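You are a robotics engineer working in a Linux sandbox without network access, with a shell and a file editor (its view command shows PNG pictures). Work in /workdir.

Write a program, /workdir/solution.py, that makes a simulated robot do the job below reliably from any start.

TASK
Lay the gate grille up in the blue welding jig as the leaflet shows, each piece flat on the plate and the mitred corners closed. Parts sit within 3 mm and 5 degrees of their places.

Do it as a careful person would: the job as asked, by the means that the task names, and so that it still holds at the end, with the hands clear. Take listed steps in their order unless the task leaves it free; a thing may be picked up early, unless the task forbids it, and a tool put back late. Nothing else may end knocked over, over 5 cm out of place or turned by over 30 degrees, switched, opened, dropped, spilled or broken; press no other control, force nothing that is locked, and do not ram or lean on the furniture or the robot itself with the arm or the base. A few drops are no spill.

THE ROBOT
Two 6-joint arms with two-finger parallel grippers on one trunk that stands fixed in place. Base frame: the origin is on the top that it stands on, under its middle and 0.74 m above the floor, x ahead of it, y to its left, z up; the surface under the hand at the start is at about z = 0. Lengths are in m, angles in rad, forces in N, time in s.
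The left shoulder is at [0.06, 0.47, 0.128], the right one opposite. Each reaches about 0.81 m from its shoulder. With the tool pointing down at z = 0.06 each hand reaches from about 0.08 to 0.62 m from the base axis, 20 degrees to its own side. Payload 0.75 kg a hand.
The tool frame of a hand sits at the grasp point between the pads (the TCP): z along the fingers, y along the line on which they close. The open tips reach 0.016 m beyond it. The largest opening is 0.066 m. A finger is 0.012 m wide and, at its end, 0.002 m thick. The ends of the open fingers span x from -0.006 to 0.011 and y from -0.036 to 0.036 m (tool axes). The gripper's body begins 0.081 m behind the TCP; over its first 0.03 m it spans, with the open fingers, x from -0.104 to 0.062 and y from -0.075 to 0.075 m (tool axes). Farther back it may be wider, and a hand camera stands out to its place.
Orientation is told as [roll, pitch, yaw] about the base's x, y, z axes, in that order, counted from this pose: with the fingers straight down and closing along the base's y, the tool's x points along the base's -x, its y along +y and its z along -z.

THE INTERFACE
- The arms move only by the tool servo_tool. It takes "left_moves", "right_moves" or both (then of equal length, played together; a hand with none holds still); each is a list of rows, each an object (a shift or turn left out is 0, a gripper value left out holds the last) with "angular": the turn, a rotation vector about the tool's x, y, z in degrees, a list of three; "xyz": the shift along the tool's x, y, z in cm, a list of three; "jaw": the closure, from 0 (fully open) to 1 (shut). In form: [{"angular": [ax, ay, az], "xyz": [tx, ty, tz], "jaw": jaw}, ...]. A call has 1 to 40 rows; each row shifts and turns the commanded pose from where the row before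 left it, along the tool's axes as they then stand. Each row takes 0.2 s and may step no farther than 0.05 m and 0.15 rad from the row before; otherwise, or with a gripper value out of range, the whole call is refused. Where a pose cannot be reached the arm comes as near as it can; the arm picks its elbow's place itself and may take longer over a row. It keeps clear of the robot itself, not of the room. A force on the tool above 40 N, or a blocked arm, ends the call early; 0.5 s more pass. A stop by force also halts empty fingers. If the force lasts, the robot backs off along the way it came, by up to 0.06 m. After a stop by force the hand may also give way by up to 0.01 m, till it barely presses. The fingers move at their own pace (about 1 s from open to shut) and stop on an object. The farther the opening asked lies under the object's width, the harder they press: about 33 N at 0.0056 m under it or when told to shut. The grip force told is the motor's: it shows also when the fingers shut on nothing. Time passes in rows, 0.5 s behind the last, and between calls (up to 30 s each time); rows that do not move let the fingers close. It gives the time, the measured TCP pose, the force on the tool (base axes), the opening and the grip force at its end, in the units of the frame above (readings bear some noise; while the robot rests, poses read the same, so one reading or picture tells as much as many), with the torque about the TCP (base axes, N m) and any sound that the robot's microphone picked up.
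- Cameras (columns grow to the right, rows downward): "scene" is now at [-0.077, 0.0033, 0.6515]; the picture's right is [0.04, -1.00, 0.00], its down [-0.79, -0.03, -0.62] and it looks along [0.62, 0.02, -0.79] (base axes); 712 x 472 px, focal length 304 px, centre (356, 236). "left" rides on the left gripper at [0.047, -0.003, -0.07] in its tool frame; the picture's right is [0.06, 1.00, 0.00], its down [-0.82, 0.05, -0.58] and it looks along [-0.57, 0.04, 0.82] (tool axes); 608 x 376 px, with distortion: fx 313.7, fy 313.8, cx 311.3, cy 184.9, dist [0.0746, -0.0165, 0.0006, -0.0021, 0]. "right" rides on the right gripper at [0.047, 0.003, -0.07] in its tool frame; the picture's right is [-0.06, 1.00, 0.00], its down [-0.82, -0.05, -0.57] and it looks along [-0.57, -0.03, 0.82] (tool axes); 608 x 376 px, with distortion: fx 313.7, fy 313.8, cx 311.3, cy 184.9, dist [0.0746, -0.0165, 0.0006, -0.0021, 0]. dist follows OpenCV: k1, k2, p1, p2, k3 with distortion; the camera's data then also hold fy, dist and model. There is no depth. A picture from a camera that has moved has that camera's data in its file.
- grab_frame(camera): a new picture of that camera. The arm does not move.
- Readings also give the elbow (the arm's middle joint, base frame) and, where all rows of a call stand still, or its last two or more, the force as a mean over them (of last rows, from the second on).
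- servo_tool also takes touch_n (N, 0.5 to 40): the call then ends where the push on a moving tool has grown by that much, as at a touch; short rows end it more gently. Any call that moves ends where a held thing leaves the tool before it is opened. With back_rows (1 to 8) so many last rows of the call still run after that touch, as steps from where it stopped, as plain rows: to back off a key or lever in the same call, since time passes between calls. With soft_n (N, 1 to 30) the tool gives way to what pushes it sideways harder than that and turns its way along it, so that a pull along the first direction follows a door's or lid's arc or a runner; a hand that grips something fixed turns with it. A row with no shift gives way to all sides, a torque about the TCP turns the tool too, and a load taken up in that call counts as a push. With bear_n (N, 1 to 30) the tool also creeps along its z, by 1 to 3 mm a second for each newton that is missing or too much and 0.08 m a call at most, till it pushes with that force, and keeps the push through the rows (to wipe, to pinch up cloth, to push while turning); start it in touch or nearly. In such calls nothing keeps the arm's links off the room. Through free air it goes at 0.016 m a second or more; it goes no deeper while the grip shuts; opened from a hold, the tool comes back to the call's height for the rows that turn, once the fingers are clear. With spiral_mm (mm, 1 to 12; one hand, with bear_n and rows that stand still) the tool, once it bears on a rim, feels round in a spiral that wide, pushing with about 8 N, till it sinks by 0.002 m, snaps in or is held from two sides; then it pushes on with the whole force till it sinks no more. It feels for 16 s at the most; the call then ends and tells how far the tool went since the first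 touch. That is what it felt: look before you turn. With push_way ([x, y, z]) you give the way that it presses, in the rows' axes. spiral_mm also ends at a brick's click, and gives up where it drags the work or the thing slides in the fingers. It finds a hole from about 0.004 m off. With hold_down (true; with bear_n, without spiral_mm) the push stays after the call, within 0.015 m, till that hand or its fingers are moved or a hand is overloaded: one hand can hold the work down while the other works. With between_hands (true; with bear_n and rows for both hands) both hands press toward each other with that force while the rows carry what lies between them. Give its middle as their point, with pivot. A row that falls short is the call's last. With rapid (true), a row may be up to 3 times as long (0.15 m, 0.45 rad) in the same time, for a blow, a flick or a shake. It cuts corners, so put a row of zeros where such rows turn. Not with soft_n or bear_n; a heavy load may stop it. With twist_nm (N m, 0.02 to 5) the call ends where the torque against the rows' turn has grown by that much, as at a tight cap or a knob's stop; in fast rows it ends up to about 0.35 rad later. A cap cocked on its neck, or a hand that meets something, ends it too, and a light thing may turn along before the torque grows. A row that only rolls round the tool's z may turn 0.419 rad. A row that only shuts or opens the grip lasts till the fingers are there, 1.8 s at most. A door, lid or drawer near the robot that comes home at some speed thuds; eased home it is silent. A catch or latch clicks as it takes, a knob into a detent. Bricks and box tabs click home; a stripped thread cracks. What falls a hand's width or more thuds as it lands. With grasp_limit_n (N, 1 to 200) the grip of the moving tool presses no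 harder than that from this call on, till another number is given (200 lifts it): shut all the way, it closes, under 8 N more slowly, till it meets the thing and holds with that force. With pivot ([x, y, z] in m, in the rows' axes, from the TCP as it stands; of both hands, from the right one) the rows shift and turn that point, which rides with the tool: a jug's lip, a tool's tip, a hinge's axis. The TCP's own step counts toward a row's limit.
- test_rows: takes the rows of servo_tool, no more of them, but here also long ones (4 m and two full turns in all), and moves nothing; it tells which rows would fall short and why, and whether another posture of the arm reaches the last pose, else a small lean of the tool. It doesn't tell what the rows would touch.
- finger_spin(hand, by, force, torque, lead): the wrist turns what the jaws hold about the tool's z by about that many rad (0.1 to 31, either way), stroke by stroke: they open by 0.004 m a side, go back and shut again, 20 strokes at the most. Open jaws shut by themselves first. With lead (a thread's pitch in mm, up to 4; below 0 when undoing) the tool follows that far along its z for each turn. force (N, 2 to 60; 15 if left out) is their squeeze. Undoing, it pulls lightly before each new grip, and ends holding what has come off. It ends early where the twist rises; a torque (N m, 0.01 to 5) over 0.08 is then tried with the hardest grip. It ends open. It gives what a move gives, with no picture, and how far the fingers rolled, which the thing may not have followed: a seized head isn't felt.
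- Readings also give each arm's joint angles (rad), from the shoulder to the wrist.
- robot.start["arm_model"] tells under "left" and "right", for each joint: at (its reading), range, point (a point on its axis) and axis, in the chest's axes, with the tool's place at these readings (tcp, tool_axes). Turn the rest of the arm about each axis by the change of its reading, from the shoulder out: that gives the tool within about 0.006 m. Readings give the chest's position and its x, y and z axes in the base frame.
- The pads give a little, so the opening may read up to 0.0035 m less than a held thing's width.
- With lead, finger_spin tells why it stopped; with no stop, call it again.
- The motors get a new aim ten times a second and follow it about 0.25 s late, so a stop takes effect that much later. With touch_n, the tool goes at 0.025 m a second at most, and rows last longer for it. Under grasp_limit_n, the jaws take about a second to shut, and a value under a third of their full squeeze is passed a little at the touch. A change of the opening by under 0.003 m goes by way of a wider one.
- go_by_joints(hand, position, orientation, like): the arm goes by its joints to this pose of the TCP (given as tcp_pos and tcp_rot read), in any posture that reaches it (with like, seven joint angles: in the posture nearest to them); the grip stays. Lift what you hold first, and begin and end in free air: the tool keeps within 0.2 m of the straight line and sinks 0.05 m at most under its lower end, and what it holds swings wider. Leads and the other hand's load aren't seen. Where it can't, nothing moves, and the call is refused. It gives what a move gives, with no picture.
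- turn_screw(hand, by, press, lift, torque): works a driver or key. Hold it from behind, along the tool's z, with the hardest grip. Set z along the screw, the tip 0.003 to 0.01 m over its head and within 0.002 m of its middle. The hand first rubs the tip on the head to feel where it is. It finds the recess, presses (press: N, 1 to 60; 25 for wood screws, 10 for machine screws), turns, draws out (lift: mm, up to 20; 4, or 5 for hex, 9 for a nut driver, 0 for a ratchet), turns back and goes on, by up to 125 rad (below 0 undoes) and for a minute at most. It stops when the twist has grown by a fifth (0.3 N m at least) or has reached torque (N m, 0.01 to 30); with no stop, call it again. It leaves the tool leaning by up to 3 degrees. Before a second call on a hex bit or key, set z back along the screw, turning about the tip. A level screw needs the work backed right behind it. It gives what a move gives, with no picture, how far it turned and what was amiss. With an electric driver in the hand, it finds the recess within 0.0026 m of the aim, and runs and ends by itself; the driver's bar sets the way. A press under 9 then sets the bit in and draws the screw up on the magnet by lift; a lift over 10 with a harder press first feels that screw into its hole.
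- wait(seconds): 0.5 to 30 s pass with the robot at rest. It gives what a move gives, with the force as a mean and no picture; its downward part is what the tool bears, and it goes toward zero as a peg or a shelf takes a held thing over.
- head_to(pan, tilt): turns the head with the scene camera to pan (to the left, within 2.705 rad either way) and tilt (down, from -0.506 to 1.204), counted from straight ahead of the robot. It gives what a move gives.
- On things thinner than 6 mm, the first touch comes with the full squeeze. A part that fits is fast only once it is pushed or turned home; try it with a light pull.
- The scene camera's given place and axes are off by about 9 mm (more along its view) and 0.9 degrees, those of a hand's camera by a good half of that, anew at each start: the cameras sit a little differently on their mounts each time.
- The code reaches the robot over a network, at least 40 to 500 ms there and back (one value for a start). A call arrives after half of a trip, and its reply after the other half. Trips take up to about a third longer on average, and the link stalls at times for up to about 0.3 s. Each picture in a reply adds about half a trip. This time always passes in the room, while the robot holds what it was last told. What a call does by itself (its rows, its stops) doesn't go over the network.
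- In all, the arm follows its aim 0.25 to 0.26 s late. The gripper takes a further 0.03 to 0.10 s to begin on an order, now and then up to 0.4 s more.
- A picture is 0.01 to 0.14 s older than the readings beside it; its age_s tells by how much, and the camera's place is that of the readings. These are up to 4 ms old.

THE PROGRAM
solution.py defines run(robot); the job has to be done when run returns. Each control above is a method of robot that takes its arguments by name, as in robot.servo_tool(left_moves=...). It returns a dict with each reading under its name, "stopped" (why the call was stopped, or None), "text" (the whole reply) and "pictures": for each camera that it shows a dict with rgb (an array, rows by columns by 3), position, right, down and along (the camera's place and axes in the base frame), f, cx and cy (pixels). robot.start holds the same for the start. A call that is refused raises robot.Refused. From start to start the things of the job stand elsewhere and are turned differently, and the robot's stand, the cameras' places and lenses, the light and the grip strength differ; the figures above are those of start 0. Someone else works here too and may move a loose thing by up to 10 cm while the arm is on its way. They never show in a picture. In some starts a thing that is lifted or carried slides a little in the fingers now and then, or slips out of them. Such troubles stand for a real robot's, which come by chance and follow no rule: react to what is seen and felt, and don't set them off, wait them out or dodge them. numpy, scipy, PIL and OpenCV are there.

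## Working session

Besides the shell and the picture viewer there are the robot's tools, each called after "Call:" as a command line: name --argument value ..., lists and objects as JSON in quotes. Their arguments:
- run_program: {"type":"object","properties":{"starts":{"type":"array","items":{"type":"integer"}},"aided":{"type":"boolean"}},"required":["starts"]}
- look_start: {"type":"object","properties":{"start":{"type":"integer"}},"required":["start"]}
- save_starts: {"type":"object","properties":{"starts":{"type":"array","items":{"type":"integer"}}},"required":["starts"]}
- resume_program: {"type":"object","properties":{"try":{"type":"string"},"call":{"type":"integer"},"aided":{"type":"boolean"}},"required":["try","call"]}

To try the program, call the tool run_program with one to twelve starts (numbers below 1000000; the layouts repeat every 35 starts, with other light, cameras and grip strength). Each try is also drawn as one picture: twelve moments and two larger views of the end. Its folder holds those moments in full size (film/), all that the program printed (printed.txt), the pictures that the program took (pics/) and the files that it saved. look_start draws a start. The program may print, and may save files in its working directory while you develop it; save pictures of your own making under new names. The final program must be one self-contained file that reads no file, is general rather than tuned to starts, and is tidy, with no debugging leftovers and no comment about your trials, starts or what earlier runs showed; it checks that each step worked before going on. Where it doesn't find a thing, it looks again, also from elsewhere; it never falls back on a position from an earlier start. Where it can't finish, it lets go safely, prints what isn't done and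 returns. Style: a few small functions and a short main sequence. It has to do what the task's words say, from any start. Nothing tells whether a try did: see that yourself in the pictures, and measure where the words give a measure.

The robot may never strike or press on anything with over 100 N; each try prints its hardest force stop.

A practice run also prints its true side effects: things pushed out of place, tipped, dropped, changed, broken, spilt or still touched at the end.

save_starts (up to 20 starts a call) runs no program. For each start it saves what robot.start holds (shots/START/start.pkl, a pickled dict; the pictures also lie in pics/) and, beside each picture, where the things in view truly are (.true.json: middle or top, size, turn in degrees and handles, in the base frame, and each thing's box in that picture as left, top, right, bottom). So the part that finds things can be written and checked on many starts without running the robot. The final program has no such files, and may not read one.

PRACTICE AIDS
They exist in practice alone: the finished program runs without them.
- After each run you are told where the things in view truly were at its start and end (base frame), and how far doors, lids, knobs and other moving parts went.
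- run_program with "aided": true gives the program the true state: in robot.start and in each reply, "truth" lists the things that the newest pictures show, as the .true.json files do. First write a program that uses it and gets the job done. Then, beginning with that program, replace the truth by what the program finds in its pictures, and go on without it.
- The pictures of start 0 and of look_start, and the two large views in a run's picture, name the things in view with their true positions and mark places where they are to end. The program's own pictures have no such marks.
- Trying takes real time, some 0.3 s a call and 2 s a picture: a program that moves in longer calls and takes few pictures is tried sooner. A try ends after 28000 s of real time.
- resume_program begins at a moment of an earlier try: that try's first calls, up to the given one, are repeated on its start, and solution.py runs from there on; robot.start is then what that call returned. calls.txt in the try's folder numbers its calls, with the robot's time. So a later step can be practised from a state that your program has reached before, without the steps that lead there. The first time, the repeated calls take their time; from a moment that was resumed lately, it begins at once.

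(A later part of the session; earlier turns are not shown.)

Call:
run_program --starts '[140,149,160,164,168,141]' --aided true

```text
start 140: the program ran to its end; ended at 1455 s after 795 calls; force stops 0; side effects: none; picture: runs/015_start140/film.png
truly, at the start (base frame, m): blue welding jig middle [0.335, 0.01, 0.012], turned -90.0 degrees; grille ring middle [0.198, -0.385, 0.01], turned 157.0 degrees; grille ring middle [0.265, -0.24, 0.025], turned -74.0 degrees; grille ring middle [0.378, -0.183, 0.025], turned -70.0 degrees; grille ring middle [0.492, -0.382, 0.01], turned -131.0 degrees; grille diamond middle [0.28, -0.461, 0.01], turned -8.0 degrees; grille diamond middle [0.355, -0.407, 0.025], turned 136.0 degrees; grille bar middle [0.163, -0.253, 0.008], turned 104.0 degrees; grille bar middle [0.401, -0.305, 0.023], turned 75.0 degrees; long mitred tube middle [0.163, 0.216, 0.01], turned 101.0 degrees; long mitred tube middle [0.302, 0.365, 0.025], turned 97.0 degrees; short mitred tube middle [0.495, 0.341, 0.01], turned 142.0 degrees; short mitred tube middle [0.369, 0.333, 0.025], turned -88.0 degrees; ring board middle [0.335, -0.285, 0.008], turned -90.0 degrees; tube board middle [0.327, 0.305, 0.008], turned -89.0 degrees; leaflet middle [0.55, 0.01, 0.133], turned -90.0 degrees
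truly, at the end (base frame, m): blue welding jig middle [0.335, 0.01, 0.012], turned -90.0 degrees; grille ring middle [0.362, 0.083, 0.022], turned -3.0 degrees; grille ring middle [0.308, 0.083, 0.022], turned -58.0 degrees; grille ring middle [0.308, -0.062, 0.022], turned -85.0 degrees; grille ring middle [0.362, -0.062, 0.022], turned -82.0 degrees; grille diamond middle [0.362, 0.009, 0.022], turned -45.0 degrees; grille diamond middle [0.307, 0.01, 0.022], turned 135.0 degrees; grille bar middle [0.337, -0.025, 0.02], turned 0.0 degrees; grille bar middle [0.341, 0.047, 0.034], turned 0.0 degrees; long mitred tube middle [0.163, 0.216, 0.01], turned 101.0 degrees; long mitred tube middle [0.302, 0.365, 0.025], turned 97.0 degrees; short mitred tube middle [0.495, 0.341, 0.01], turned 142.0 degrees; short mitred tube middle [0.369, 0.333, 0.025], turned -88.0 degrees
Trying again: there is no way to carry the bar.
Trying again: the bar is not where it was.
Trying again: the bar is not where it was.
Trying again: the bar is not where it was.
Trying again: the bar is not where it was.
Trying again: the bar is not where it was.
Trying again: the bar is not where it was.
Trying again: the bar is not where it was.
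Trying again: the bar is not where it was.
Trying again: the bar is not where it was.
Not done: a bar is not in its place.
Not done: a long tube is not in its place.
Not done: a short tube is not in its place.

start 149: the program ran to its end; ended at 2058 s after 959 calls; force stops 0; side effects: none; picture: runs/015_start149/film.png
truly, at the start (base frame, m): blue welding jig middle [0.273, 0.001, 0.012], turned -5.0 degrees; grille ring middle [0.174, -0.222, 0.01], turned -165.0 degrees; grille ring middle [0.283, -0.47, 0.01], turned 44.0 degrees; grille ring middle [0.259, -0.252, 0.025], turned -110.0 degrees; grille ring middle [0.338, -0.371, 0.025], turned -112.0 degrees; grille diamond middle [0.202, -0.341, 0.01], turned 11.0 degrees; grille diamond middle [0.414, -0.438, 0.018], turned -127.0 degrees; grille bar middle [0.51, -0.399, 0.008], turned 6.0 degrees; grille bar middle [0.423, -0.322, 0.023], turned -93.0 degrees; long mitred tube middle [0.162, 0.274, 0.01], turned -67.0 degrees; long mitred tube middle [0.308, 0.305, 0.025], turned -90.0 degrees; short mitred tube middle [0.362, 0.305, 0.025], turned -90.0 degrees; short mitred tube middle [0.459, 0.306, 0.01], turned -86.0 degrees; ring board middle [0.335, -0.285, 0.008], turned -90.0 degrees; leaflet middle [0.55, 0.01, 0.133], turned -90.0 degrees; tube board middle [0.335, 0.305, 0.008], turned -90.0 degrees
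truly, at the end (base frame, m): blue welding jig middle [0.273, 0.001, 0.012], turned -5.0 degrees; grille ring middle [0.205, 0.035, 0.022], turned -155.0 degrees; grille ring middle [0.342, -0.032, 0.022], turned 94.0 degrees; grille ring middle [0.2, -0.02, 0.022], turned -88.0 degrees; grille ring middle [0.347, 0.023, 0.022], turned 168.0 degrees; grille diamond middle [0.276, 0.028, 0.022], turned 40.0 degrees; grille diamond middle [0.271, -0.026, 0.022], turned -50.0 degrees; grille bar middle [0.309, -0.001, 0.02], turned 85.0 degrees; grille bar middle [0.238, 0.005, 0.02], turned -95.0 degrees; long mitred tube middle [0.267, -0.065, 0.022], turned -5.0 degrees; long mitred tube middle [0.279, 0.067, 0.022], turned 175.0 degrees; short mitred tube middle [0.166, 0.01, 0.022], turned -95.0 degrees; short mitred tube middle [0.385, -0.009, 0.029], turned 85.0 degrees
Trying again: there is no way to carry the long tube.
Trying again: the short tube does not go into its place.
Trying again: the short tube is not where it was.
Trying again: the short tube is not where it was.
Trying again: the short tube is not where it was.
Trying again: the short tube is not where it was.
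Trying again: the short tube is not where it was.
Trying again: the short tube is not where it was.
Trying again: the short tube is not where it was.
Trying again: the short tube is not where it was.
Not done: a short tube is not in its place.

start 160: the program ran to its end; ended at 1171 s after 641 calls; force stops 1, the hardest at 40 N; side effects: none; picture: runs/015_start160/film.png
truly, at the start (base frame, m): blue welding jig middle [0.335, -0.04, 0.012], turned -90.0 degrees; grille ring middle [0.385, -0.505, 0.01], turned -103.0 degrees; grille ring middle [0.189, -0.383, 0.01], turned 68.0 degrees; grille ring middle [0.268, -0.477, 0.02], turned -132.0 degrees; grille ring middle [0.389, -0.332, 0.025], turned -3.0 degrees; grille diamond middle [0.386, -0.432, 0.025], turned 37.0 degrees; grille diamond middle [0.494, -0.439, 0.01], turned -177.0 degrees; grille bar middle [0.185, -0.208, 0.008], turned -116.0 degrees; grille bar middle [0.486, -0.344, 0.008], turned 62.0 degrees; long mitred tube middle [0.18, 0.277, 0.01], turned 102.0 degrees; long mitred tube middle [0.308, 0.255, 0.025], turned -90.0 degrees; short mitred tube middle [0.362, 0.255, 0.025], turned -90.0 degrees; short mitred tube middle [0.476, 0.318, 0.019], turned 50.0 degrees; ring board middle [0.335, -0.335, 0.008], turned -90.0 degrees; tube board middle [0.335, 0.255, 0.008], turned -90.0 degrees; leaflet middle [0.55, -0.04, 0.133], turned -90.0 degrees
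truly, at the end (base frame, m): blue welding jig middle [0.336, -0.037, 0.012], turned -90.0 degrees; grille ring middle [0.308, 0.035, 0.022], turned -26.0 degrees; grille ring middle [0.309, -0.109, 0.022], turned 98.0 degrees; grille ring middle [0.364, -0.109, 0.022], turned -39.0 degrees; grille ring middle [0.363, 0.035, 0.022], turned 10.0 degrees; grille diamond middle [0.363, -0.038, 0.022], turned 45.0 degrees; grille diamond middle [0.308, -0.038, 0.022], turned -135.0 degrees; grille bar middle [0.185, -0.208, 0.008], turned -116.0 degrees; grille bar middle [0.336, -0.003, 0.02], turned -180.0 degrees; long mitred tube middle [0.18, 0.277, 0.01], turned 102.0 degrees; long mitred tube middle [0.308, 0.255, 0.025], turned -90.0 degrees; short mitred tube middle [0.362, 0.255, 0.025], turned -90.0 degrees; short mitred tube middle [0.476, 0.318, 0.019], turned 50.0 degrees
Trying again: right arm: stopped in row 11 (right hand): the held thing left the tool.
Trying again: the bar is not where it was.
Trying again: the fingers did not close on the bar.
Trying again: the fingers did not close on the bar.
Trying again: right arm: stopped in row 1 (right hand): the force on the tool passed its limit at 40 N (the readings are from after the stop).
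Trying again: the fingers did not close on the bar.
Trying again: the fingers did not close on the bar.
Trying again: the fingers did not close on the bar.
Trying again: the fingers did not close on the bar.
Trying again: the bar is not where it was.
Trying again: the bar is not where it was.
Not done: a bar is not in its place.
Not done: a long tube is not in its place.
Not done: a short tube is not in its place.

start 164: the program ran to its end; ended at 3677 s after 2789 calls; force stops 0; side effects: none; picture: runs/015_start164/film.png
truly, at the start (base frame, m): blue welding jig middle [0.285, 0.06, 0.012], turned -90.0 degrees; grille ring middle [0.129, -0.004, 0.01], turned -166.0 degrees; grille ring middle [0.217, -0.399, 0.01], turned 158.0 degrees; grille ring middle [0.248, -0.125, 0.025], turned 167.0 degrees; grille ring middle [0.354, -0.312, 0.025], turned -138.0 degrees; grille diamond middle [0.243, -0.304, 0.025], turned -33.0 degrees; grille diamond middle [0.133, -0.324, 0.01], turned 83.0 degrees; grille bar middle [0.108, -0.187, 0.008], turned -174.0 degrees; grille bar middle [0.459, -0.259, 0.008], turned 20.0 degrees; long mitred tube middle [0.114, 0.347, 0.02], turned -175.0 degrees; long mitred tube middle [0.258, 0.355, 0.025], turned -90.0 degrees; short mitred tube middle [0.312, 0.355, 0.025], turned -90.0 degrees; short mitred tube middle [0.427, 0.348, 0.02], turned 142.0 degrees; leaflet middle [0.5, 0.06, 0.133], turned -90.0 degrees; ring board middle [0.285, -0.235, 0.008], turned -90.0 degrees; tube board middle [0.285, 0.355, 0.008], turned -90.0 degrees
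truly, at the end (base frame, m): blue welding jig middle [0.285, 0.06, 0.012], turned -90.0 degrees; grille ring middle [0.257, 0.131, 0.022], turned -142.0 degrees; grille ring middle [0.258, -0.011, 0.022], turned 171.0 degrees; grille ring middle [0.312, -0.012, 0.022], turned 152.0 degrees; grille ring middle [0.313, 0.131, 0.022], turned -128.0 degrees; grille diamond middle [0.312, 0.06, 0.022], turned -45.0 degrees; grille diamond middle [0.258, 0.061, 0.022], turned 135.0 degrees; grille bar middle [0.286, 0.096, 0.02], turned 0.0 degrees; grille bar middle [0.285, 0.024, 0.02], turned 0.0 degrees; long mitred tube middle [0.219, 0.058, 0.022], turned -90.0 degrees; long mitred tube middle [0.351, 0.058, 0.022], turned 90.0 degrees; short mitred tube middle [0.286, 0.169, 0.022], turned 180.0 degrees; short mitred tube middle [0.287, -0.053, 0.03], turned -1.0 degrees
Trying again: right arm: stopped in row 6 (right hand): the held thing left the tool.
Trying again: the fingers did not close on the ring.
Trying again: there is no way to the bar.
Trying again: the fingers do not get down beside the long tube.
Trying again: the fingers do not get down beside the long tube.
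Trying again: left arm: stopped in row 18 (left hand): the held thing left the tool.
Trying again: the short tube does not go into its place.
Trying again: the fingers did not close on the short tube.
Trying again: the fingers did not close on the short tube.
Trying again: the fingers did not close on the short tube.
Trying again: the fingers did not close on the short tube.
Trying again: the fingers did not close on the short tube.
Trying again: the fingers did not close on the short tube.
Trying again: the short tube is not where it was.
Trying again: the fingers did not close on the short tube.
Trying again: the short tube is not where it was.
Trying again: the short tube is not where it was.
Trying again: the short tube is not where it was.
Trying again: the short tube is not where it was.
Trying again: the short tube is not where it was.
Trying again: the short tube is not where it was.
Trying again: the short tube is not where it was.
Trying again: the short tube is not where it was.
Trying again: the short tube is not where it was.
Trying again: the short tube is not where it was.
Not done: a short tube is not in its place.

start 168: the program ran to its end; ended at 2462 s after 1920 calls; force stops 0; side effects: none; picture: runs/015_start168/film.png
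truly, at the start (base frame, m): blue welding jig middle [0.294, 0.108, 0.012], turned 87.0 degrees; grille ring middle [0.258, -0.145, 0.025], turned -178.0 degrees; grille ring middle [0.48, -0.183, 0.01], turned -89.0 degrees; grille ring middle [0.183, -0.322, 0.01], turned 6.0 degrees; grille ring middle [0.178, -0.175, 0.01], turned 105.0 degrees; grille diamond middle [0.312, -0.33, 0.018], turned 89.0 degrees; grille diamond middle [0.341, -0.187, 0.025], turned -156.0 degrees; grille bar middle [0.42, -0.115, 0.023], turned -90.0 degrees; grille bar middle [0.209, -0.251, 0.019], turned 23.0 degrees; long mitred tube middle [0.254, 0.405, 0.025], turned -90.0 degrees; long mitred tube middle [0.308, 0.405, 0.025], turned -90.0 degrees; short mitred tube middle [0.181, 0.413, 0.01], turned -100.0 degrees; short mitred tube middle [0.477, 0.362, 0.02], turned 0.0 degrees; ring board middle [0.335, -0.185, 0.008], turned -90.0 degrees; leaflet middle [0.55, 0.11, 0.133], turned -90.0 degrees; tube board middle [0.335, 0.405, 0.008], turned -90.0 degrees
truly, at the end (base frame, m): blue welding jig middle [0.294, 0.108, 0.012], turned 87.0 degrees; grille ring middle [0.325, 0.177, 0.022], turned -124.0 degrees; grille ring middle [0.318, 0.035, 0.022], turned -44.0 degrees; grille ring middle [0.262, 0.038, 0.022], turned 18.0 degrees; grille ring middle [0.271, 0.181, 0.022], turned 104.0 degrees; grille diamond middle [0.267, 0.109, 0.022], turned -48.0 degrees; grille diamond middle [0.321, 0.106, 0.022], turned -138.0 degrees; grille bar middle [0.296, 0.143, 0.02], turned -3.0 degrees; grille bar middle [0.292, 0.072, 0.02], turned 176.0 degrees; long mitred tube middle [0.36, 0.104, 0.022], turned 87.0 degrees; long mitred tube middle [0.228, 0.113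, 0.022], turned -93.0 degrees; short mitred tube middle [0.286, 0.0, 0.022], turned -3.0 degrees; short mitred tube middle [0.301, 0.218, 0.022], turned 177.0 degrees; tube board middle [0.335, 0.405, 0.008], turned -90.0 degrees
Trying again: the fingers do not get down beside the bar.
Trying again: the fingers do not get down beside the bar.

start 141: the program ran to its end; ended at 2016 s after 2587 calls; force stops 0; side effects: none; picture: runs/015_start141/film.png
truly, at the start (base frame, m): blue welding jig middle [0.335, 0.11, 0.012], turned -90.0 degrees; grille ring middle [0.24, -0.116, 0.025], turned 163.0 degrees; grille ring middle [0.238, -0.214, 0.025], turned -4.0 degrees; grille ring middle [0.165, 0.035, 0.01], turned 72.0 degrees; grille ring middle [0.352, -0.337, 0.018], turned -98.0 degrees; grille diamond middle [0.168, -0.111, 0.01], turned -161.0 degrees; grille diamond middle [0.276, -0.358, 0.01], turned 2.0 degrees; grille bar middle [0.4, -0.216, 0.023], turned 168.0 degrees; grille bar middle [0.471, -0.324, 0.008], turned 29.0 degrees; long mitred tube middle [0.217, 0.414, 0.023], turned -112.0 degrees; long mitred tube middle [0.306, 0.414, 0.025], turned -91.0 degrees; short mitred tube middle [0.51, 0.417, 0.017], turned -6.0 degrees; short mitred tube middle [0.498, 0.367, 0.018], turned -2.0 degrees; ring board middle [0.335, -0.185, 0.008], turned -90.0 degrees; leaflet middle [0.55, 0.11, 0.133], turned -90.0 degrees; tube board middle [0.333, 0.414, 0.008], turned -91.0 degrees
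truly, at the end (base frame, m): blue welding jig middle [0.335, 0.11, 0.012], turned -90.0 degrees; grille ring middle [0.308, 0.039, 0.022], turned -77.0 degrees; grille ring middle [0.363, 0.181, 0.022], turned 34.0 degrees; grille ring middle [0.308, 0.181, 0.022], turned 100.0 degrees; grille ring middle [0.363, 0.039, 0.022], turned -70.0 degrees; grille diamond middle [0.308, 0.11, 0.022], turned 135.0 degrees; grille diamond middle [0.362, 0.11, 0.022], turned -135.0 degrees; grille bar middle [0.336, 0.074, 0.02], turned 0.0 degrees; grille bar middle [0.336, 0.146, 0.02], turned 180.0 degrees; long mitred tube middle [0.269, 0.11, 0.022], turned -90.0 degrees; long mitred tube middle [0.401, 0.11, 0.022], turned 90.0 degrees; short mitred tube middle [0.336, 0.002, 0.022], turned 0.0 degrees; short mitred tube middle [0.335, 0.219, 0.022], turned -180.0 degrees; tube board middle [0.333, 0.414, 0.008], turned -91.0 degrees
Trying again: the ring is not where it was.
Trying again: left arm: stopped in row 40 (left hand): the held thing left the tool.
Trying again: the short tube is not where it was.
```

```bash
cd /workdir; ls; ls runs | tail -12; wc -l src/*; cat src/a_geometry.py src/b_vision.py
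```

```text
dev
pics
runs
shots
solution.py
src
src_v1
start0
view
012_start114
012_start35
013_start35
014_start114
014_start35
014_start71
015_start140
015_start141
015_start149
015_start160
015_start164
015_start168
  180 src/a_geometry.py
  194 src/b_vision.py
    1 src/build.sh
  131 src/c_find.py
   77 src/d_arm.py
  181 src/e_motion.py
  244 src/f_bench.py
  141 src/g_plan.py
  228 src/h_work.py
   98 src/z_log.py
 1475 total
"""Lays the gate grille up in the welding jig.

Poses are 4 x 4 matrices in the base frame; lengths are in metres, angles in radians.
"""
import collections
import contextlib
import functools
import itertools

import cv2
import numpy as np
from numpy.lib.stride_tricks import sliding_window_view
from numpy.linalg import inv, norm
from scipy.linalg import block_diag
from scipy.optimize import least_squares
from scipy.spatial import ConvexHull
from scipy.spatial.transform import Rotation

MM = 0.001


# ---------------------------------------------------------------- poses

def frame(shift=(0, 0, 0), turn=(0, 0, 0)):
    pose = np.eye(4)
    pose[:3, :3] = cv2.Rodrigues(np.array(turn, float))[0]
    pose[:3, 3] = shift
    return pose


def level(x=0.0, y=0.0, z=0.0, yaw=0.0):
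    return frame((x, y, z), (0, 0, yaw))


def twist(six):
    return frame(six[:3], six[3:])


def between(a, b):
    """The shift and turn, in the axes of a, that lead from a to b."""
    step = inv(a) @ b
    return np.r_[step[:3, 3], Rotation.from_matrix(step[:3, :3]).as_rotvec()]


def apply(pose, points):
    return points @ pose[:3, :3].T + pose[:3, 3]


def heading(pose):
    return np.arctan2(pose[1, 0], pose[0, 0])


def apart(a, b):
    return norm(a[:2, 3] - b[:2, 3])


def dot(a, b):
    return (a * b).sum(-1)


def unit(vectors):
    return vectors / (norm(vectors, axis=-1, keepdims=True) + 1e-12)


# ---------------------------------------------------------------- shapes (drawn in mm)

def box(xs, ys, zs):
    return np.array(list(itertools.product(xs, ys, zs)), float)


def prism(sides, levels, x=0.0, y=0.0, phase=0.0):
    """Corners of a regular prism whose levels are (radius, height)."""
    angles = phase + np.arange(sides) * 2 * np.pi / sides
    return np.array([(x + r * np.cos(a), y + r * np.sin(a), z) for r, z in levels for a in angles])


def sharp_edges(corners, bore=False):
    """(start, end, normal, normal) for each edge of a convex solid, or of an upright bore."""
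    hull = ConvexHull(corners)
    normals = hull.equations[:, :3] * ((-1, -1, 1) if bore else 1)
    for face, (triangle, neighbours) in enumerate(zip(hull.simplices, hull.neighbors)):
        for opposite, other in enumerate(neighbours):
            if other > face and normals[face] @ normals[other] < 0.95:
                yield *corners[np.delete(triangle, opposite)], normals[face], normals[other]


class Shape:
    """Convex solids, with points along the edges that a camera can see of them."""

    def __init__(self, solids, edges=None, spacing=5.0):
        self.solids = [solid * MM for solid in solids]
        self.corners = np.vstack(self.solids)
        self.hulls = [np.unique(ConvexHull(s).equations.round(6), axis=0) for s in self.solids]
        rows = []
        for a, b, first, second in edges or [e for s in solids for e in sharp_edges(s)]:
            count = round(min(norm(b - a), np.sqrt(25 * norm(b - a))) / spacing)
            rows += [(a + (b - a) * (i + 0.5) / count, unit(b - a), first, second)
                     for i in range(count)]
        rows = np.array(rows)
        self.points, self.tangents, self.faces = rows[:, 0] * MM, rows[:, 1], rows[:, 2:]
        self.zones, self.hollow = np.zeros(len(rows), int), False


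class Piece(Shape):
    """One kind of piece: x along it, y across it, z up, with its places in the jig."""

    def __init__(self, name, body, turns, places, bore=None):
        edges = list(sharp_edges(body)) + ([] if bore is None else list(sharp_edges(bore, True)))
        super().__init__([body], edges)
        self.name, self.hollow, self.turns = name, bore is not None, turns
        self.zones = 1 + np.sign(self.points[:, 0]).astype(int) * (abs(self.tangents[:, 0]) < 0.8)
        self.length, self.width, self.height = np.ptp(self.corners, axis=0)
        self.ends = np.array([(-0.5, 0, 0), (0.5, 0, 0)]) * self.length
        self.symmetries = np.array([level(yaw=2 * np.pi * i / turns) for i in range(turns)])
        self.places = [level(x * MM, y * MM, PLATE * MM + self.height / 2, np.radians(yaw))
                       for x, y, yaw in places]


def mitred(half):
    return np.vstack([box((-half, half), (10,), (-10, 10)),
                      box((20 - half, half - 20), (-10,), (-10, 10))])


def jig_solids():
    yield box((-135, 135), (-95, 95), (0, PLATE))
    profile = [(0, PLATE), (0, 20.5), (2.7, 24), (12, 24), (12, PLATE)]
    for j in (1, -1):
        yield prism(4, [(23.1, PLATE), (23.1, PLATE + 3.8), (20, PLATE + 6)], 0, 27.6 * j)
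        for i in (1, -1):
            yield prism(24, [(24.1, PLATE), (24.1, PLATE + 3.8), (22.6, PLATE + 6)],
                        72.2 * i, 27.6 * j)
            yield np.array([(i * (121 + d), j * 53.5 + e, z) for d, z in profile for e in (-11, 11)])
            yield np.array([(i * 95.7 + e, j * (76.6 + d), z) for d, z in profile for e in (-11, 11)])


def finger_outline(opening):
    """The flat outline that both fingers show to the hand's camera, counted from their tips."""
    outline = np.array([(13.6, 20.8, -43.4), (11.1, 15.4, -31), (4.9, 1.8, 0), (4.9, 0, 0),
                        (-4.9, 0, 0), (-19.8, 4.1, -41), (-30.2, 7, -69.7), (-30, 30, -60)])
    to_camera = np.array([0.45, 0, -0.9])
    solids, edges = [], []
    for mirror in np.array([(1, 1, 1), (1, -1, 1)]):
        corners = (outline + (0, opening / MM / 2, 0)) * mirror
        solids.append(corners)
        for a, b, out in ((1, 2, (0.1, 0, 0)), (3, 4, (0, -0.1, 0)), (4, 5, (0, -0.1, 0))):
            edges.append((corners[a], corners[b], mirror * out + to_camera, mirror * out - to_camera))
    return Shape(solids, edges, spacing=2.0)


@functools.cache
def hand_points(opening):
    """Points on the gripper, counted from its fingertips, each with the room that it needs."""
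    points = []
    for rise, side, across in itertools.product((0, 4, 8, 13, 20, 28, 40, 60), (1, -1), (-1, 0, 1)):
        half = opening / MM / 2
        points += [(across * max(6, 5 + 0.365 * rise), side * (half + 0.1 * rise), -rise, 0),
                   (across * max(6, 5 + 0.2 * rise), side * (half + 1.8 + 0.44 * rise), -rise, 0)]
    body = np.vstack([box(np.linspace(-108, 58, 6), np.linspace(-75, 75, 6), (-95, -150)),
                      box((30, 65), (-22, 22), (-75,)), box((-50, 50), (-50, 50), (-200, -260))])
    return np.vstack([points, np.c_[body, np.full(len(body), 8)]]) * MM


PLATE, BOARD_TOP = 12, 15
JIG = Shape(list(jig_solids()))
JIG_PLATE = Shape([next(jig_solids())], spacing=2)
BOARD = Shape([box((-130, 130), (-107.5, 107.5), (0, BOARD_TOP))], spacing=2)
LEAFLET = Shape([np.vstack([box((-93, 97), (-210, 210), (0,)), box((42,), (-210, 210), (274,))])],
                spacing=3)
ROOM = Shape([box((90, 500), (-2000, 2000), (-500, 2000)), box((-2000, 500), (-2000, 2000), (-500, 0))])
ARM_BASE = Shape([prism(8, [(115, 0), (115, 12)], phase=np.pi / 8), prism(12, [(62, 0), (62, 170)])])
POLE = Shape([prism(8, [(55, 0), (55, 30)]), prism(8, [(35, 0), (35, 700)])])
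RING = Piece("ring", prism(24, [(27.1, -10), (27.1, 10)]), 24,
             [(72.2 * i, 27.6 * j, 0) for i in (1, -1) for j in (1, -1)],
             bore=prism(24, [(25.2, -10), (25.2, 10)]))
DIAMOND = Piece("diamond", box((-19, 19), (-19, 19), (-10, 10)), 4,
                [(0, 27.6, 45), (0, -27.6, 45)], bore=box((-17, 17), (-17, 17), (-10, 10)))
BAR = Piece("bar", box((-54.5, 54.5), (-8, 8), (-8, 8)), 2, [(36, 0, 90), (-36, 0, 90)])
LONG_TUBE = Piece("long tube", mitred(119), 1, [(0, 65.2, 0), (0, -65.2, 180)])
SHORT_TUBE = Piece("short tube", mitred(75), 1, [(109.3, 0, -90), (-109.3, 0, 90)])
LEAFLET_ORDER = (RING, DIAMOND, BAR, LONG_TUBE, SHORT_TUBE)


# ---------------------------------------------------------------- fitting shapes to pictures

DARK, BRIGHT, BLUE = np.array([(-1, 0, 0), (1, 0, 0), (0, 1, 0)])


def blur(image, sigma):
    return cv2.GaussianBlur(image, (0, 0), sigma)


def sample(image, pixels):
    pixels = np.clip(pixels, -9, 9999).astype(np.float32)
    return cv2.remap(image, pixels[..., 0], pixels[..., 1], cv2.INTER_LINEAR,
                     borderMode=cv2.BORDER_REPLICATE)


def hidden(points, eye, things):
    """Which points the things, given as (shape, pose), hide from the eye."""
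    covered = np.zeros(len(points), bool)
    for shape, pose in things:
        starts, end = apply(inv(pose), points), apply(inv(pose), eye)
        for hull in shape.hulls:
            pace = (end - starts) @ hull[:, :3].T + 1e-12
            crossing = -(starts @ hull[:, :3].T + hull[:, 3] + 0.2 * MM) / pace
            enters, leaves = np.where(pace < 0, crossing, 0).max(1, initial=0), np.where(pace > 0, crossing, 1)
            up_the_bore = shape.hollow & (enters == 0) & (abs(hull[leaves.argmin(1), 2]) > 0.9)
            covered |= (enters < leaves.min(1)) & ~up_the_bore
    return covered


class View:
    """A picture without distortion, as brightness, blueness and greenness in units of its grain."""

    def __init__(self, picture, pose):
        self.pose = pose
        self.lens = np.array([(picture["f"], 0, picture["cx"]),
                              (0, picture.get("fy", picture["f"]), picture["cy"]), (0, 0, 1)])
        rgb = np.asarray(picture["rgb"], np.float32)
        source = np.dstack(cv2.initUndistortRectifyMap(
            self.lens, np.array(picture.get("dist", [0.0] * 5)), None, self.lens,
            rgb.shape[1::-1], cv2.CV_32FC1))
        red, green, blue = np.moveaxis(np.log(sample(blur(rgb, 0.6), source) + 25), 2, 0)
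        self.tones = np.dstack([(red + green + blue) / 3, blur(blue - red, 0.6),
                                blur(green - (red + blue) / 2, 0.6)])
        steps = np.hypot(*np.gradient(self.tones, axis=(0, 1)))
        self.grain = 2 * np.median(steps[::3, ::3], axis=(0, 1)) + np.float32(0.002)
        self.clear = ((source > 1) & (source < np.array(rgb.shape[1::-1]) - 2)).all(2).astype(np.uint8)
        self.clear = cv2.erode(self.clear, np.ones((7, 7)), borderValue=0)

    def project(self, points):
        rays = apply(inv(self.pose), points) @ self.lens.T
        return rays[..., :2] / np.maximum(rays[..., 2:], 0.005)

    def blank(self, shape, pose, margin=7):
        """Leaves out the part of the picture that a shape covers."""
        for solid in shape.solids:
            outline = cv2.convexHull(self.project(apply(pose, solid)).astype(np.int32))
            cv2.fillConvexPoly(self.clear, outline, 0)
            cv2.polylines(self.clear, [outline], True, 0, 2 * margin)

    def sees(self, points):
        return sample(self.clear, self.project(points)[None])[0] > 0

    def facing(self, shape, pose):
        """For each edge point, how many of its two faces look toward the camera."""
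        rays = apply(inv(pose), self.pose[:3, 3]) - shape.points
        return (np.einsum("nfk,nk->nf", shape.faces, rays) > 0).sum(1)

    def edges(self, shape, pose, reach, tint=None, others=()):
        """Looks across each visible edge point for the picture's edge, up to reach pixels away.

        Gives the points' numbers, how the pose moves them across their edge, and the found edges'
        offsets and strengths. With a tint it takes only the outline, where that tint ends.
        """
        facing, points = self.facing(shape, pose), apply(pose, shape.points)
        index = np.flatnonzero((facing > 0 if tint is None else facing == 1) & self.sees(points))
        index = index[~hidden(points[index], self.pose[:3, 3],
                              list(others) + [(shape, pose)] * (shape is JIG))]
        if not len(index):
            return index, np.zeros((0, 6)), np.zeros(0), np.zeros(0)
        pixels = self.project(points[index])
        slopes = np.stack([self.project(points[index] + 1e-5 * axis) - pixels
                           for axis in pose[:3, :3].T], 1) / 1e-5
        along = unit(np.einsum("nk,nkp->np", shape.tangents[index], slopes))
        across = along[:, ::-1] * (1, -1)
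        across *= np.sign(np.einsum("nk,nkp,np->n", shape.faces[index].sum(1), slopes, across))[:, None]
        pull = np.einsum("nkp,np->nk", slopes, across)
        steps = np.arange(-reach - 1.5, reach + 1.51, 0.25)
        line = pixels[:, None] + steps[:, None] * across[:, None]
        tones = sum(sample(self.tones, line + side * along[:, None]) for side in (-2, 0, 2)) / 3
        change, steps = (tones[:, :-8] - tones[:, 8:]) / self.grain, steps[5:-5]
        change = norm(change, axis=2) if tint is None else np.maximum(change @ tint, 0)
        peak = (change[:, 1:-1] >= change[:, :-2]) & (change[:, 1:-1] >= change[:, 2:])
        change = change[:, 1:-1]
        best = (peak * change * np.exp(-(steps / reach) ** 2)).argmax(1)
        strength = (peak * change)[np.arange(len(best)), best]
        crest = np.maximum(change - 0.8 * strength[:, None], 0) * (abs(steps - steps[best, None]) < 1.6)
        offset = crest @ steps / (crest.sum(1) + 1e-9)
        return index, np.c_[pull, np.cross(shape.points[index], pull)], offset, strength

    def onto_plane(self, points, height):
        """Where the rays through these points meet a level plane."""
        rays = points - self.pose[:3, 3]
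        return (self.pose[:3, 3] + rays * (height - self.pose[2, 3]) / rays[:, 2:])[:, :2]

    def edge_maps(self, middle, cells, step, tint=None):
        """For 16 directions, how edge-like each cell of a level grid around the middle looks."""
        line = np.arange(-cells, cells + 1) * step
        pixels = self.project(middle + np.stack(np.meshgrid(line, line, 0, indexing="ij"), -1)[:, :, 0])
        zoom = max(1, norm(pixels[cells, cells] - pixels[cells + 1, cells + 1]) / 1.4)
        tones = sample(blur(self.tones, 0.4 * zoom), pixels) / self.grain
        slope_x, slope_y = 2 * np.array(np.gradient(tones, axis=(0, 1)))
        changes = np.array([slope_x * np.cos(a) + slope_y * np.sin(a)
                            for a in np.arange(8, dtype=np.float32) * np.pi / 8])
        if tint is None:
            changes = np.tile(np.sqrt(np.einsum("...k,...k", changes, changes)), (2, 1, 1))
        else:
            changes = np.concatenate([-changes @ tint, changes @ tint])
        maps = belief(np.maximum(changes - abs(np.roll(changes, 4, 0)), 0))
        return np.where(sample(self.clear, pixels), 255 * maps, 40).astype(np.uint8)


def belief(strength):
    """How surely a change of tone, in units of grain, is the edge of a thing."""
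    return strength ** 2 / (strength ** 2 + 25)


def edge_worth(shape, pose):
    """A piece's sides mirror the table, so the edges of its top count most."""
    upper = (shape.faces @ pose[2, :3]).max(1) > 0.75
    return np.where(upper | (not isinstance(shape, Piece)), 1, 0.25).astype(np.float32)


def fit(views, shape, guess, spread, reaches, tint=None, others=()):
    """Draws a shape onto the edges in the views, from coarse to fine.

    The spread tells how far the guess may be off, along and about its own axes; each view may
    also be a little off by itself. Gives the pose and the share of the edges that were found,
    which is low if any zone of the shape, such as one end of a piece, is missing.
    """
    pose, slack = guess, np.zeros((len(views), 3))
    prior = np.r_[spread, np.full(slack.size, 0.7 * MM if len(views) > 1 else 1e-6)] ** -2.0
    for reach in reaches:
        seen = [view.edges(shape, pose @ frame(shift), reach, tint, others)
                for view, shift in zip(views, slack)]
        index, pulls, offsets, strengths = map(np.concatenate, zip(*seen))
        rows = np.c_[pulls, block_diag(*[pull[:, :3] for _, pull, _, _ in seen])]
        worth = edge_worth(shape, pose)[index]
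        so_far, step, scale = np.r_[between(guess, pose), slack.ravel()], 0 * prior, reach / 3
        for _ in range(6):
            weight = worth * belief(strengths) / (1 + ((offsets - rows @ step) / scale) ** 2) / reach ** 2
            step = np.linalg.solve(rows.T * weight @ rows + np.diag(prior),
                                   rows.T * weight @ offsets - prior * so_far)
        pose, slack = pose @ twist(step[:6]), slack + step[6:].reshape(-1, 3)
    found = worth * belief(strengths) * np.exp(-0.5 * (offsets - rows @ step) ** 2)
    shown, found = (np.bincount(shape.zones[index], amount, 1) for amount in (worth, found))
    shares = (found + 0.1) / (shown + 0.5)
    return pose, np.exp(np.average(np.log(shares), weights=np.clip(shown, 0.01, 3)))


def template(view, shape, pose, height, tint):
    """A shape's visible edge points as the view casts them on a level plane, and their directions."""
    worth = edge_worth(shape, pose)
    faces = shape.faces @ pose[:3, :3].T
    index = np.flatnonzero((view.facing(shape, pose) > 0) & ((faces[..., 2].max(1) > 0.75) | (tint is None)))
    points = apply(pose, shape.points[index])
    flat = view.onto_plane(points, height)
    along = view.onto_plane(points + MM * shape.tangents[index] @ pose[:3, :3].T, height) - flat
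    across = along[:, ::-1] * (1, -1)
    across *= np.where((across * faces[index].sum(1)[:, :2]).sum(1) < 0, -1, 1)[:, None]
    ways = np.rint(np.arctan2(across[:, 1], across[:, 0]) * 8 / np.pi).astype(int)
    weights = worth[index] * (shape.zones[index] == np.arange(shape.zones.max() + 1)[:, None])
    return flat, ways, weights / (weights.sum(1, keepdims=True) + 1e-6)


def scan(views, shape, poses, middle, reach, step, tint=None):
    """Slides each pose over the table within reach of the middle; gives (score, pose), best first."""
    half, margin = round(reach / step), round((1.5 * abs(shape.corners).max() + 0.03) / step)
    windows = [sliding_window_view(view.edge_maps(middle, half + margin, step, tint),
                                   (2 * half + 1,) * 2, axis=(1, 2)) for view in views]
    scores = []
    for pose in level(*middle[:2]) @ poses:
        shares = 0
        for view, window in zip(views, windows):
            flat, ways, weights = template(view, shape, pose, middle[2], tint)
            rows, columns = np.clip(np.rint((flat - middle[:2]) / step) + margin, 0, 2 * margin).astype(int).T
            shares = shares + np.tensordot(weights, window[ways, rows, columns], 1) / (255 * len(views))
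        scores.append(np.prod(shares + 0.05, axis=0))
    scores = np.array(scores)
    peaks = np.argwhere((scores == cv2.dilate(scores.max(0), np.ones((5, 5))))
                        | (scores == scores.max((1, 2), keepdims=True)))
    return [(scores[k, i, j] ** (1 / len(shares)), level(*middle[:2] + step * (np.array([i, j]) - half)) @ poses[k])
            for k, i, j in peaks[np.argsort(-scores[tuple(peaks.T)])[:100]]]
```

```bash
cd /workdir; cat src/c_find.py src/d_arm.py
```

```text
# ---------------------------------------------------------------- finding things

PANS = (0.0, 0.3, -0.3)
SURE = 0.5  # the share of its edges that must be found to take a piece as seen


def best_of(fits):
    return max(fits, key=lambda result: result[1])


def find_flat(view, shape, tint, count=1):
    """The clearest places, anywhere on the table, of a flat thing that stands out by a tint."""
    turns = np.array([level(yaw=yaw) for yaw in np.arange(0, np.pi, 0.05)])
    poses = []
    for score, pose in scan([view], shape, turns, np.array([0.3, 0, 0.014]), 0.65, 0.006, tint):
        if score > 0.3 and all(apart(pose, other) > 0.2 for other in poses):
            poses.append(pose)
    return [fit([view], shape, pose, [0.02, 0.02, 1e-4, 1e-4, 1e-4, 0.1], (4, 3, 2, 1), tint)[0]
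            for pose in poses[:count]]


def find_leaflet(view):
    fits = [fit([view], LEAFLET, level(x, y), [0.1, 0.1, 0.002, 0.005, 0.005, 0.1], (30, 20, 12, 6, 3, 2), BRIGHT)
            for x in (0.45, 0.55, 0.65) for y in np.arange(-0.3, 0.31, 0.1)]
    return best_of(fits)[0]


def find_jig(view, guess):
    """The jig's pose in a view that may be far off, and the share of its edges that were found."""
    rough, _ = fit([view], JIG_PLATE, guess, [0.05] * 3 + [0.15] * 3, (60, 45, 30, 20, 12, 8, 5), BLUE)
    return best_of(fit([view], JIG, start, [0.01] * 3 + [0.04] * 3, coarse + (8, 5, 3, 2, 1.5, 1.5))
                   for start in (guess, rough) for coarse in ((), (25, 18, 12)))


def sight_jig(view, guess, others):
    """The same in a view that is nearly right."""
    return fit([view], JIG, guess, [0.002] * 3 + [0.008] * 3, (10, 6, 4, 3, 2, 1.5), others=others)


def refit_board(views, guess, others):
    hits = scan(views, BOARD, [level(yaw=heading(guess))], guess[:3, 3] + (0, 0, BOARD_TOP * MM), 0.014, MM)
    _, start = max(hits, key=lambda hit: hit[0] - apart(hit[1], guess))
    pose, found = fit(views, BOARD, start, [0.003, 0.003, 0.002, 1e-3, 1e-3, 0.005], (4, 3, 2), others=others)
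    return level(*pose[:2, 3], 0, heading(pose)) if found > 0.4 else guess


def resting(piece, turn, floor):
    """The piece, turned so, with its lowest corner at the height of the floor."""
    return level(z=floor - apply(turn, piece.corners)[:, 2].min()) @ turn


def postures(piece, yaws, floors, leans):
    """Ways in which a piece may lie: flat on a floor, or leaning from the first onto an edge."""
    rolls = (0, np.pi / 2, -np.pi / 2) if piece.turns == 1 else (0,)
    ways = np.arange(0, 2 * np.pi, np.pi / 4) if piece.hollow else (np.pi / 2, -np.pi / 2)
    slope = BOARD_TOP * MM / piece.length
    poses = []
    for yaw, roll in itertools.product(yaws, rolls):
        turn = level(yaw=yaw) @ frame(turn=(roll, 0, 0))
        poses += [resting(piece, turn, floor) for floor in floors]
        poses += [resting(piece, frame(turn=slope * lean * level(yaw=yaw + way)[:3, 0]) @ turn, floors[0])
                  for lean in leans for way in ways]
    return np.array(poses)


def all_yaws(piece, step):
    count = int(np.ceil(np.pi * piece.length / piece.turns / step / 2)) if piece is not RING else 1
    return np.arange(count) * 2 * np.pi / piece.turns / count


def distance_to(points, things):
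    """How far each point lies outside the nearest of the things, given as (shape, pose)."""
    nearest = np.full(len(points), 1.0)
    for shape, pose in things:
        local = apply(inv(pose), points)
        close = ((local > shape.corners.min(0) - 0.04) & (local < shape.corners.max(0) + 0.04)).all(1)
        for hull in shape.hulls if close.any() else ():
            nearest[close] = np.minimum(nearest[close], (local[close] @ hull[:, :3].T + hull[:, 3]).max(1))
    return nearest


def overlaps(piece, pose, things):
    core = np.vstack([piece.points * 0.8, piece.points * 0.3])
    return (distance_to(apply(pose, core), things) < 0).mean() > 0.1


def candidates(view, pieces, tint, known):
    """Where the scene picture may show such pieces, apart from known things, best first."""
    rated = []
    for piece in pieces:
        step = 0.002 if piece.hollow else 0.003
        poses = postures(piece, all_yaws(piece, 0.003), [0.005], [1.3] * (piece.turns > 1))
        hits = [hit for x in (0.12, 0.45) for y in np.arange(-0.66, 0.7, 0.33)
                for hit in scan([view], piece, poses, np.array([x, y, 0.027]), 0.165, step, tint)]
        rated += [(score, piece, pose) for score, pose in hits]
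    chosen = []
    for score, piece, pose in sorted(rated, key=lambda hit: -hit[0]):
        if score > 0.27 and not overlaps(piece, pose, known + chosen):
            chosen.append((piece, pose))
            yield piece, pose


def refine(views, piece, guess, others):
    return fit(views, piece, guess, [0.004] * 3 + [0.15] * 3, (6, 4, 3, 2, 2), others=others)


def locate(views, piece, guess, reach, floors, others=()):
    """The best fit of a piece near a guess, however it leans; far from it, however it is turned too."""
    step = 0.0015 if reach <= 0.05 else 0.0025
    yaws = all_yaws(piece, 0.8 * step)
    if reach <= 0.05 and not piece.hollow:
        yaws = yaws[abs(np.sin(yaws - heading(guess))) < 0.025 / piece.length]
    hits = scan(views, piece, postures(piece, yaws, floors, (1.1, 1.5, 1.9)), np.r_[guess[:2, 3], 0.028], reach, step)
    starts = itertools.islice((pose for _, pose in hits if not overlaps(piece, pose, others)), 8)
    return best_of([(guess, 0)] + [refine(views, piece, pose, others) for pose in starts])


def uprights(pose):
    """The quarter turn about a piece's length after which its z points up the most."""
    return max((frame(turn=(i * np.pi / 2, 0, 0)) for i in range(4)), key=lambda roll: (pose @ roll)[2, 2])


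def levelled(views, piece, pose, others):
    """The pose fitted once more as lying flat, if it does so as nearly as can be seen."""
    upright = pose @ uprights(pose)
    if (abs(upright[2, :2]) * (piece.length, piece.width) > (0.0025 + 0.008 * piece.length, 0.003)).any():
        return pose
    flat = level(*pose[:3, 3], heading(upright)) @ inv(uprights(pose))
    return fit(views, piece, flat, np.r_[[0.003] * 3, 1e-4 + 0.1 * abs(flat[2, :3])], (3, 2, 2), others=others)[0]


# ---------------------------------------------------------------- the arms' geometry

SHOULDER = {"left": np.array([0.06, 0.47, 0.128]), "right": np.array([0.06, -0.47, 0.128])}
UPPER_ARM, FOREARM, HAND = 0.3058, 0.3, 0.2
DOWN = frame(turn=(0, np.pi, 0))
TIPS = frame((4.4 * MM, 0, 14.5 * MM))


def forward(side, joints):
    """The TCP's pose at these joint angles."""
    waist, shoulder, elbow, roll, pitch, spin = joints
    return (frame(SHOULDER[side], (0, 0, waist)) @ frame(turn=(0, shoulder, 0))
            @ frame((0, 0, UPPER_ARM), (0, elbow, 0)) @ level(z=FOREARM, yaw=roll)
            @ frame(turn=(0, pitch, 0)) @ level(z=HAND, yaw=spin))


def inverse(side, tcp):
    """The joint angles for one or many poses of the TCP; out of reach, the elbow is straight."""
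    tool_x, tool_y, tool_z, position = np.moveaxis(tcp[..., :3, :], -1, 0)
    x, y, z = np.moveaxis(position - HAND * tool_z - SHOULDER[side], -1, 0)
    bend = (x * x + y * y + z * z - UPPER_ARM ** 2 - FOREARM ** 2) / (2 * UPPER_ARM * FOREARM)
    waist, elbow = np.arctan2(y, x), np.arccos(np.clip(bend, -1, 1))
    shoulder = (np.arctan2(np.hypot(x, y), z)
                - np.arctan2(FOREARM * np.sin(elbow), UPPER_ARM + FOREARM * np.cos(elbow)))
    hinge = np.stack([-np.sin(waist), np.cos(waist), 0 * waist], -1)
    along, under = (np.stack([np.cos(waist) * np.sin(slope), np.sin(waist) * np.sin(slope), np.cos(slope)], -1)
                    for slope in (shoulder + elbow, shoulder + elbow + np.pi / 2))
    return np.stack([waist, shoulder, elbow,
                     np.arctan2(dot(hinge, tool_z), dot(under, tool_z)),
                     np.arccos(np.clip(dot(along, tool_z), -1, 1)),
                     np.arctan2(dot(along, tool_y), -dot(along, tool_x))], -1)


def read_tcp(reply, side):
    turn = Rotation.from_euler("xyz", reply[side + "_tcp_rot"]).as_rotvec()
    return frame(reply[side + "_tcp_pos"], turn) @ DOWN


def read_camera(picture):
    axes = np.array([picture["right"], picture["down"], picture["along"]]).T
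    return frame(picture["position"], Rotation.from_matrix(axes).as_rotvec())


class Calibration:
    """Where the fingertips truly are for a given reading, learnt from sightings of the jig."""

    SPREAD = np.r_[np.radians([1.2, 0.7, 0.7, 2.5, 2.5, 2.5]),
                   0.015, 0.015, 0.004, np.radians([0.4, 0.4, 0.1]),
                   [1.5 * MM] * 3, np.radians([0.4] * 3)]

    def __init__(self, side):
        self.side, self.errors, self.sightings = side, np.zeros(18), []

    def tips(self, joints, errors=None):
        offsets, base, hand = np.split(self.errors if errors is None else errors, 3)
        shoulder = frame(SHOULDER[self.side])
        return (shoulder @ twist(base) @ inv(shoulder) @ forward(self.side, joints + offsets)
                @ TIPS @ twist(hand))

    def joints(self, tips):
        offsets, base, hand = np.split(self.errors, 3)
        shoulder = frame(SHOULDER[self.side])
        tcp = shoulder @ inv(shoulder @ twist(base)) @ tips @ inv(TIPS @ twist(hand))
        return inverse(self.side, tcp) - offsets

    def learn(self, joints, tips):
        self.sightings = self.sightings[:5] + self.sightings[5:][-11:] + [(joints, tips)]
        noise = np.r_[[0.5 * MM] * 3, [0.003] * 3]

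        def misfit(scaled):
            misses = [between(self.tips(q, scaled * self.SPREAD), seen) / noise
                      for q, seen in self.sightings]
            return np.r_[scaled, np.ravel(misses)]
        result = least_squares(misfit, self.errors / self.SPREAD, loss="soft_l1", f_scale=2, max_nfev=20)
        self.errors = result.x * self.SPREAD
```

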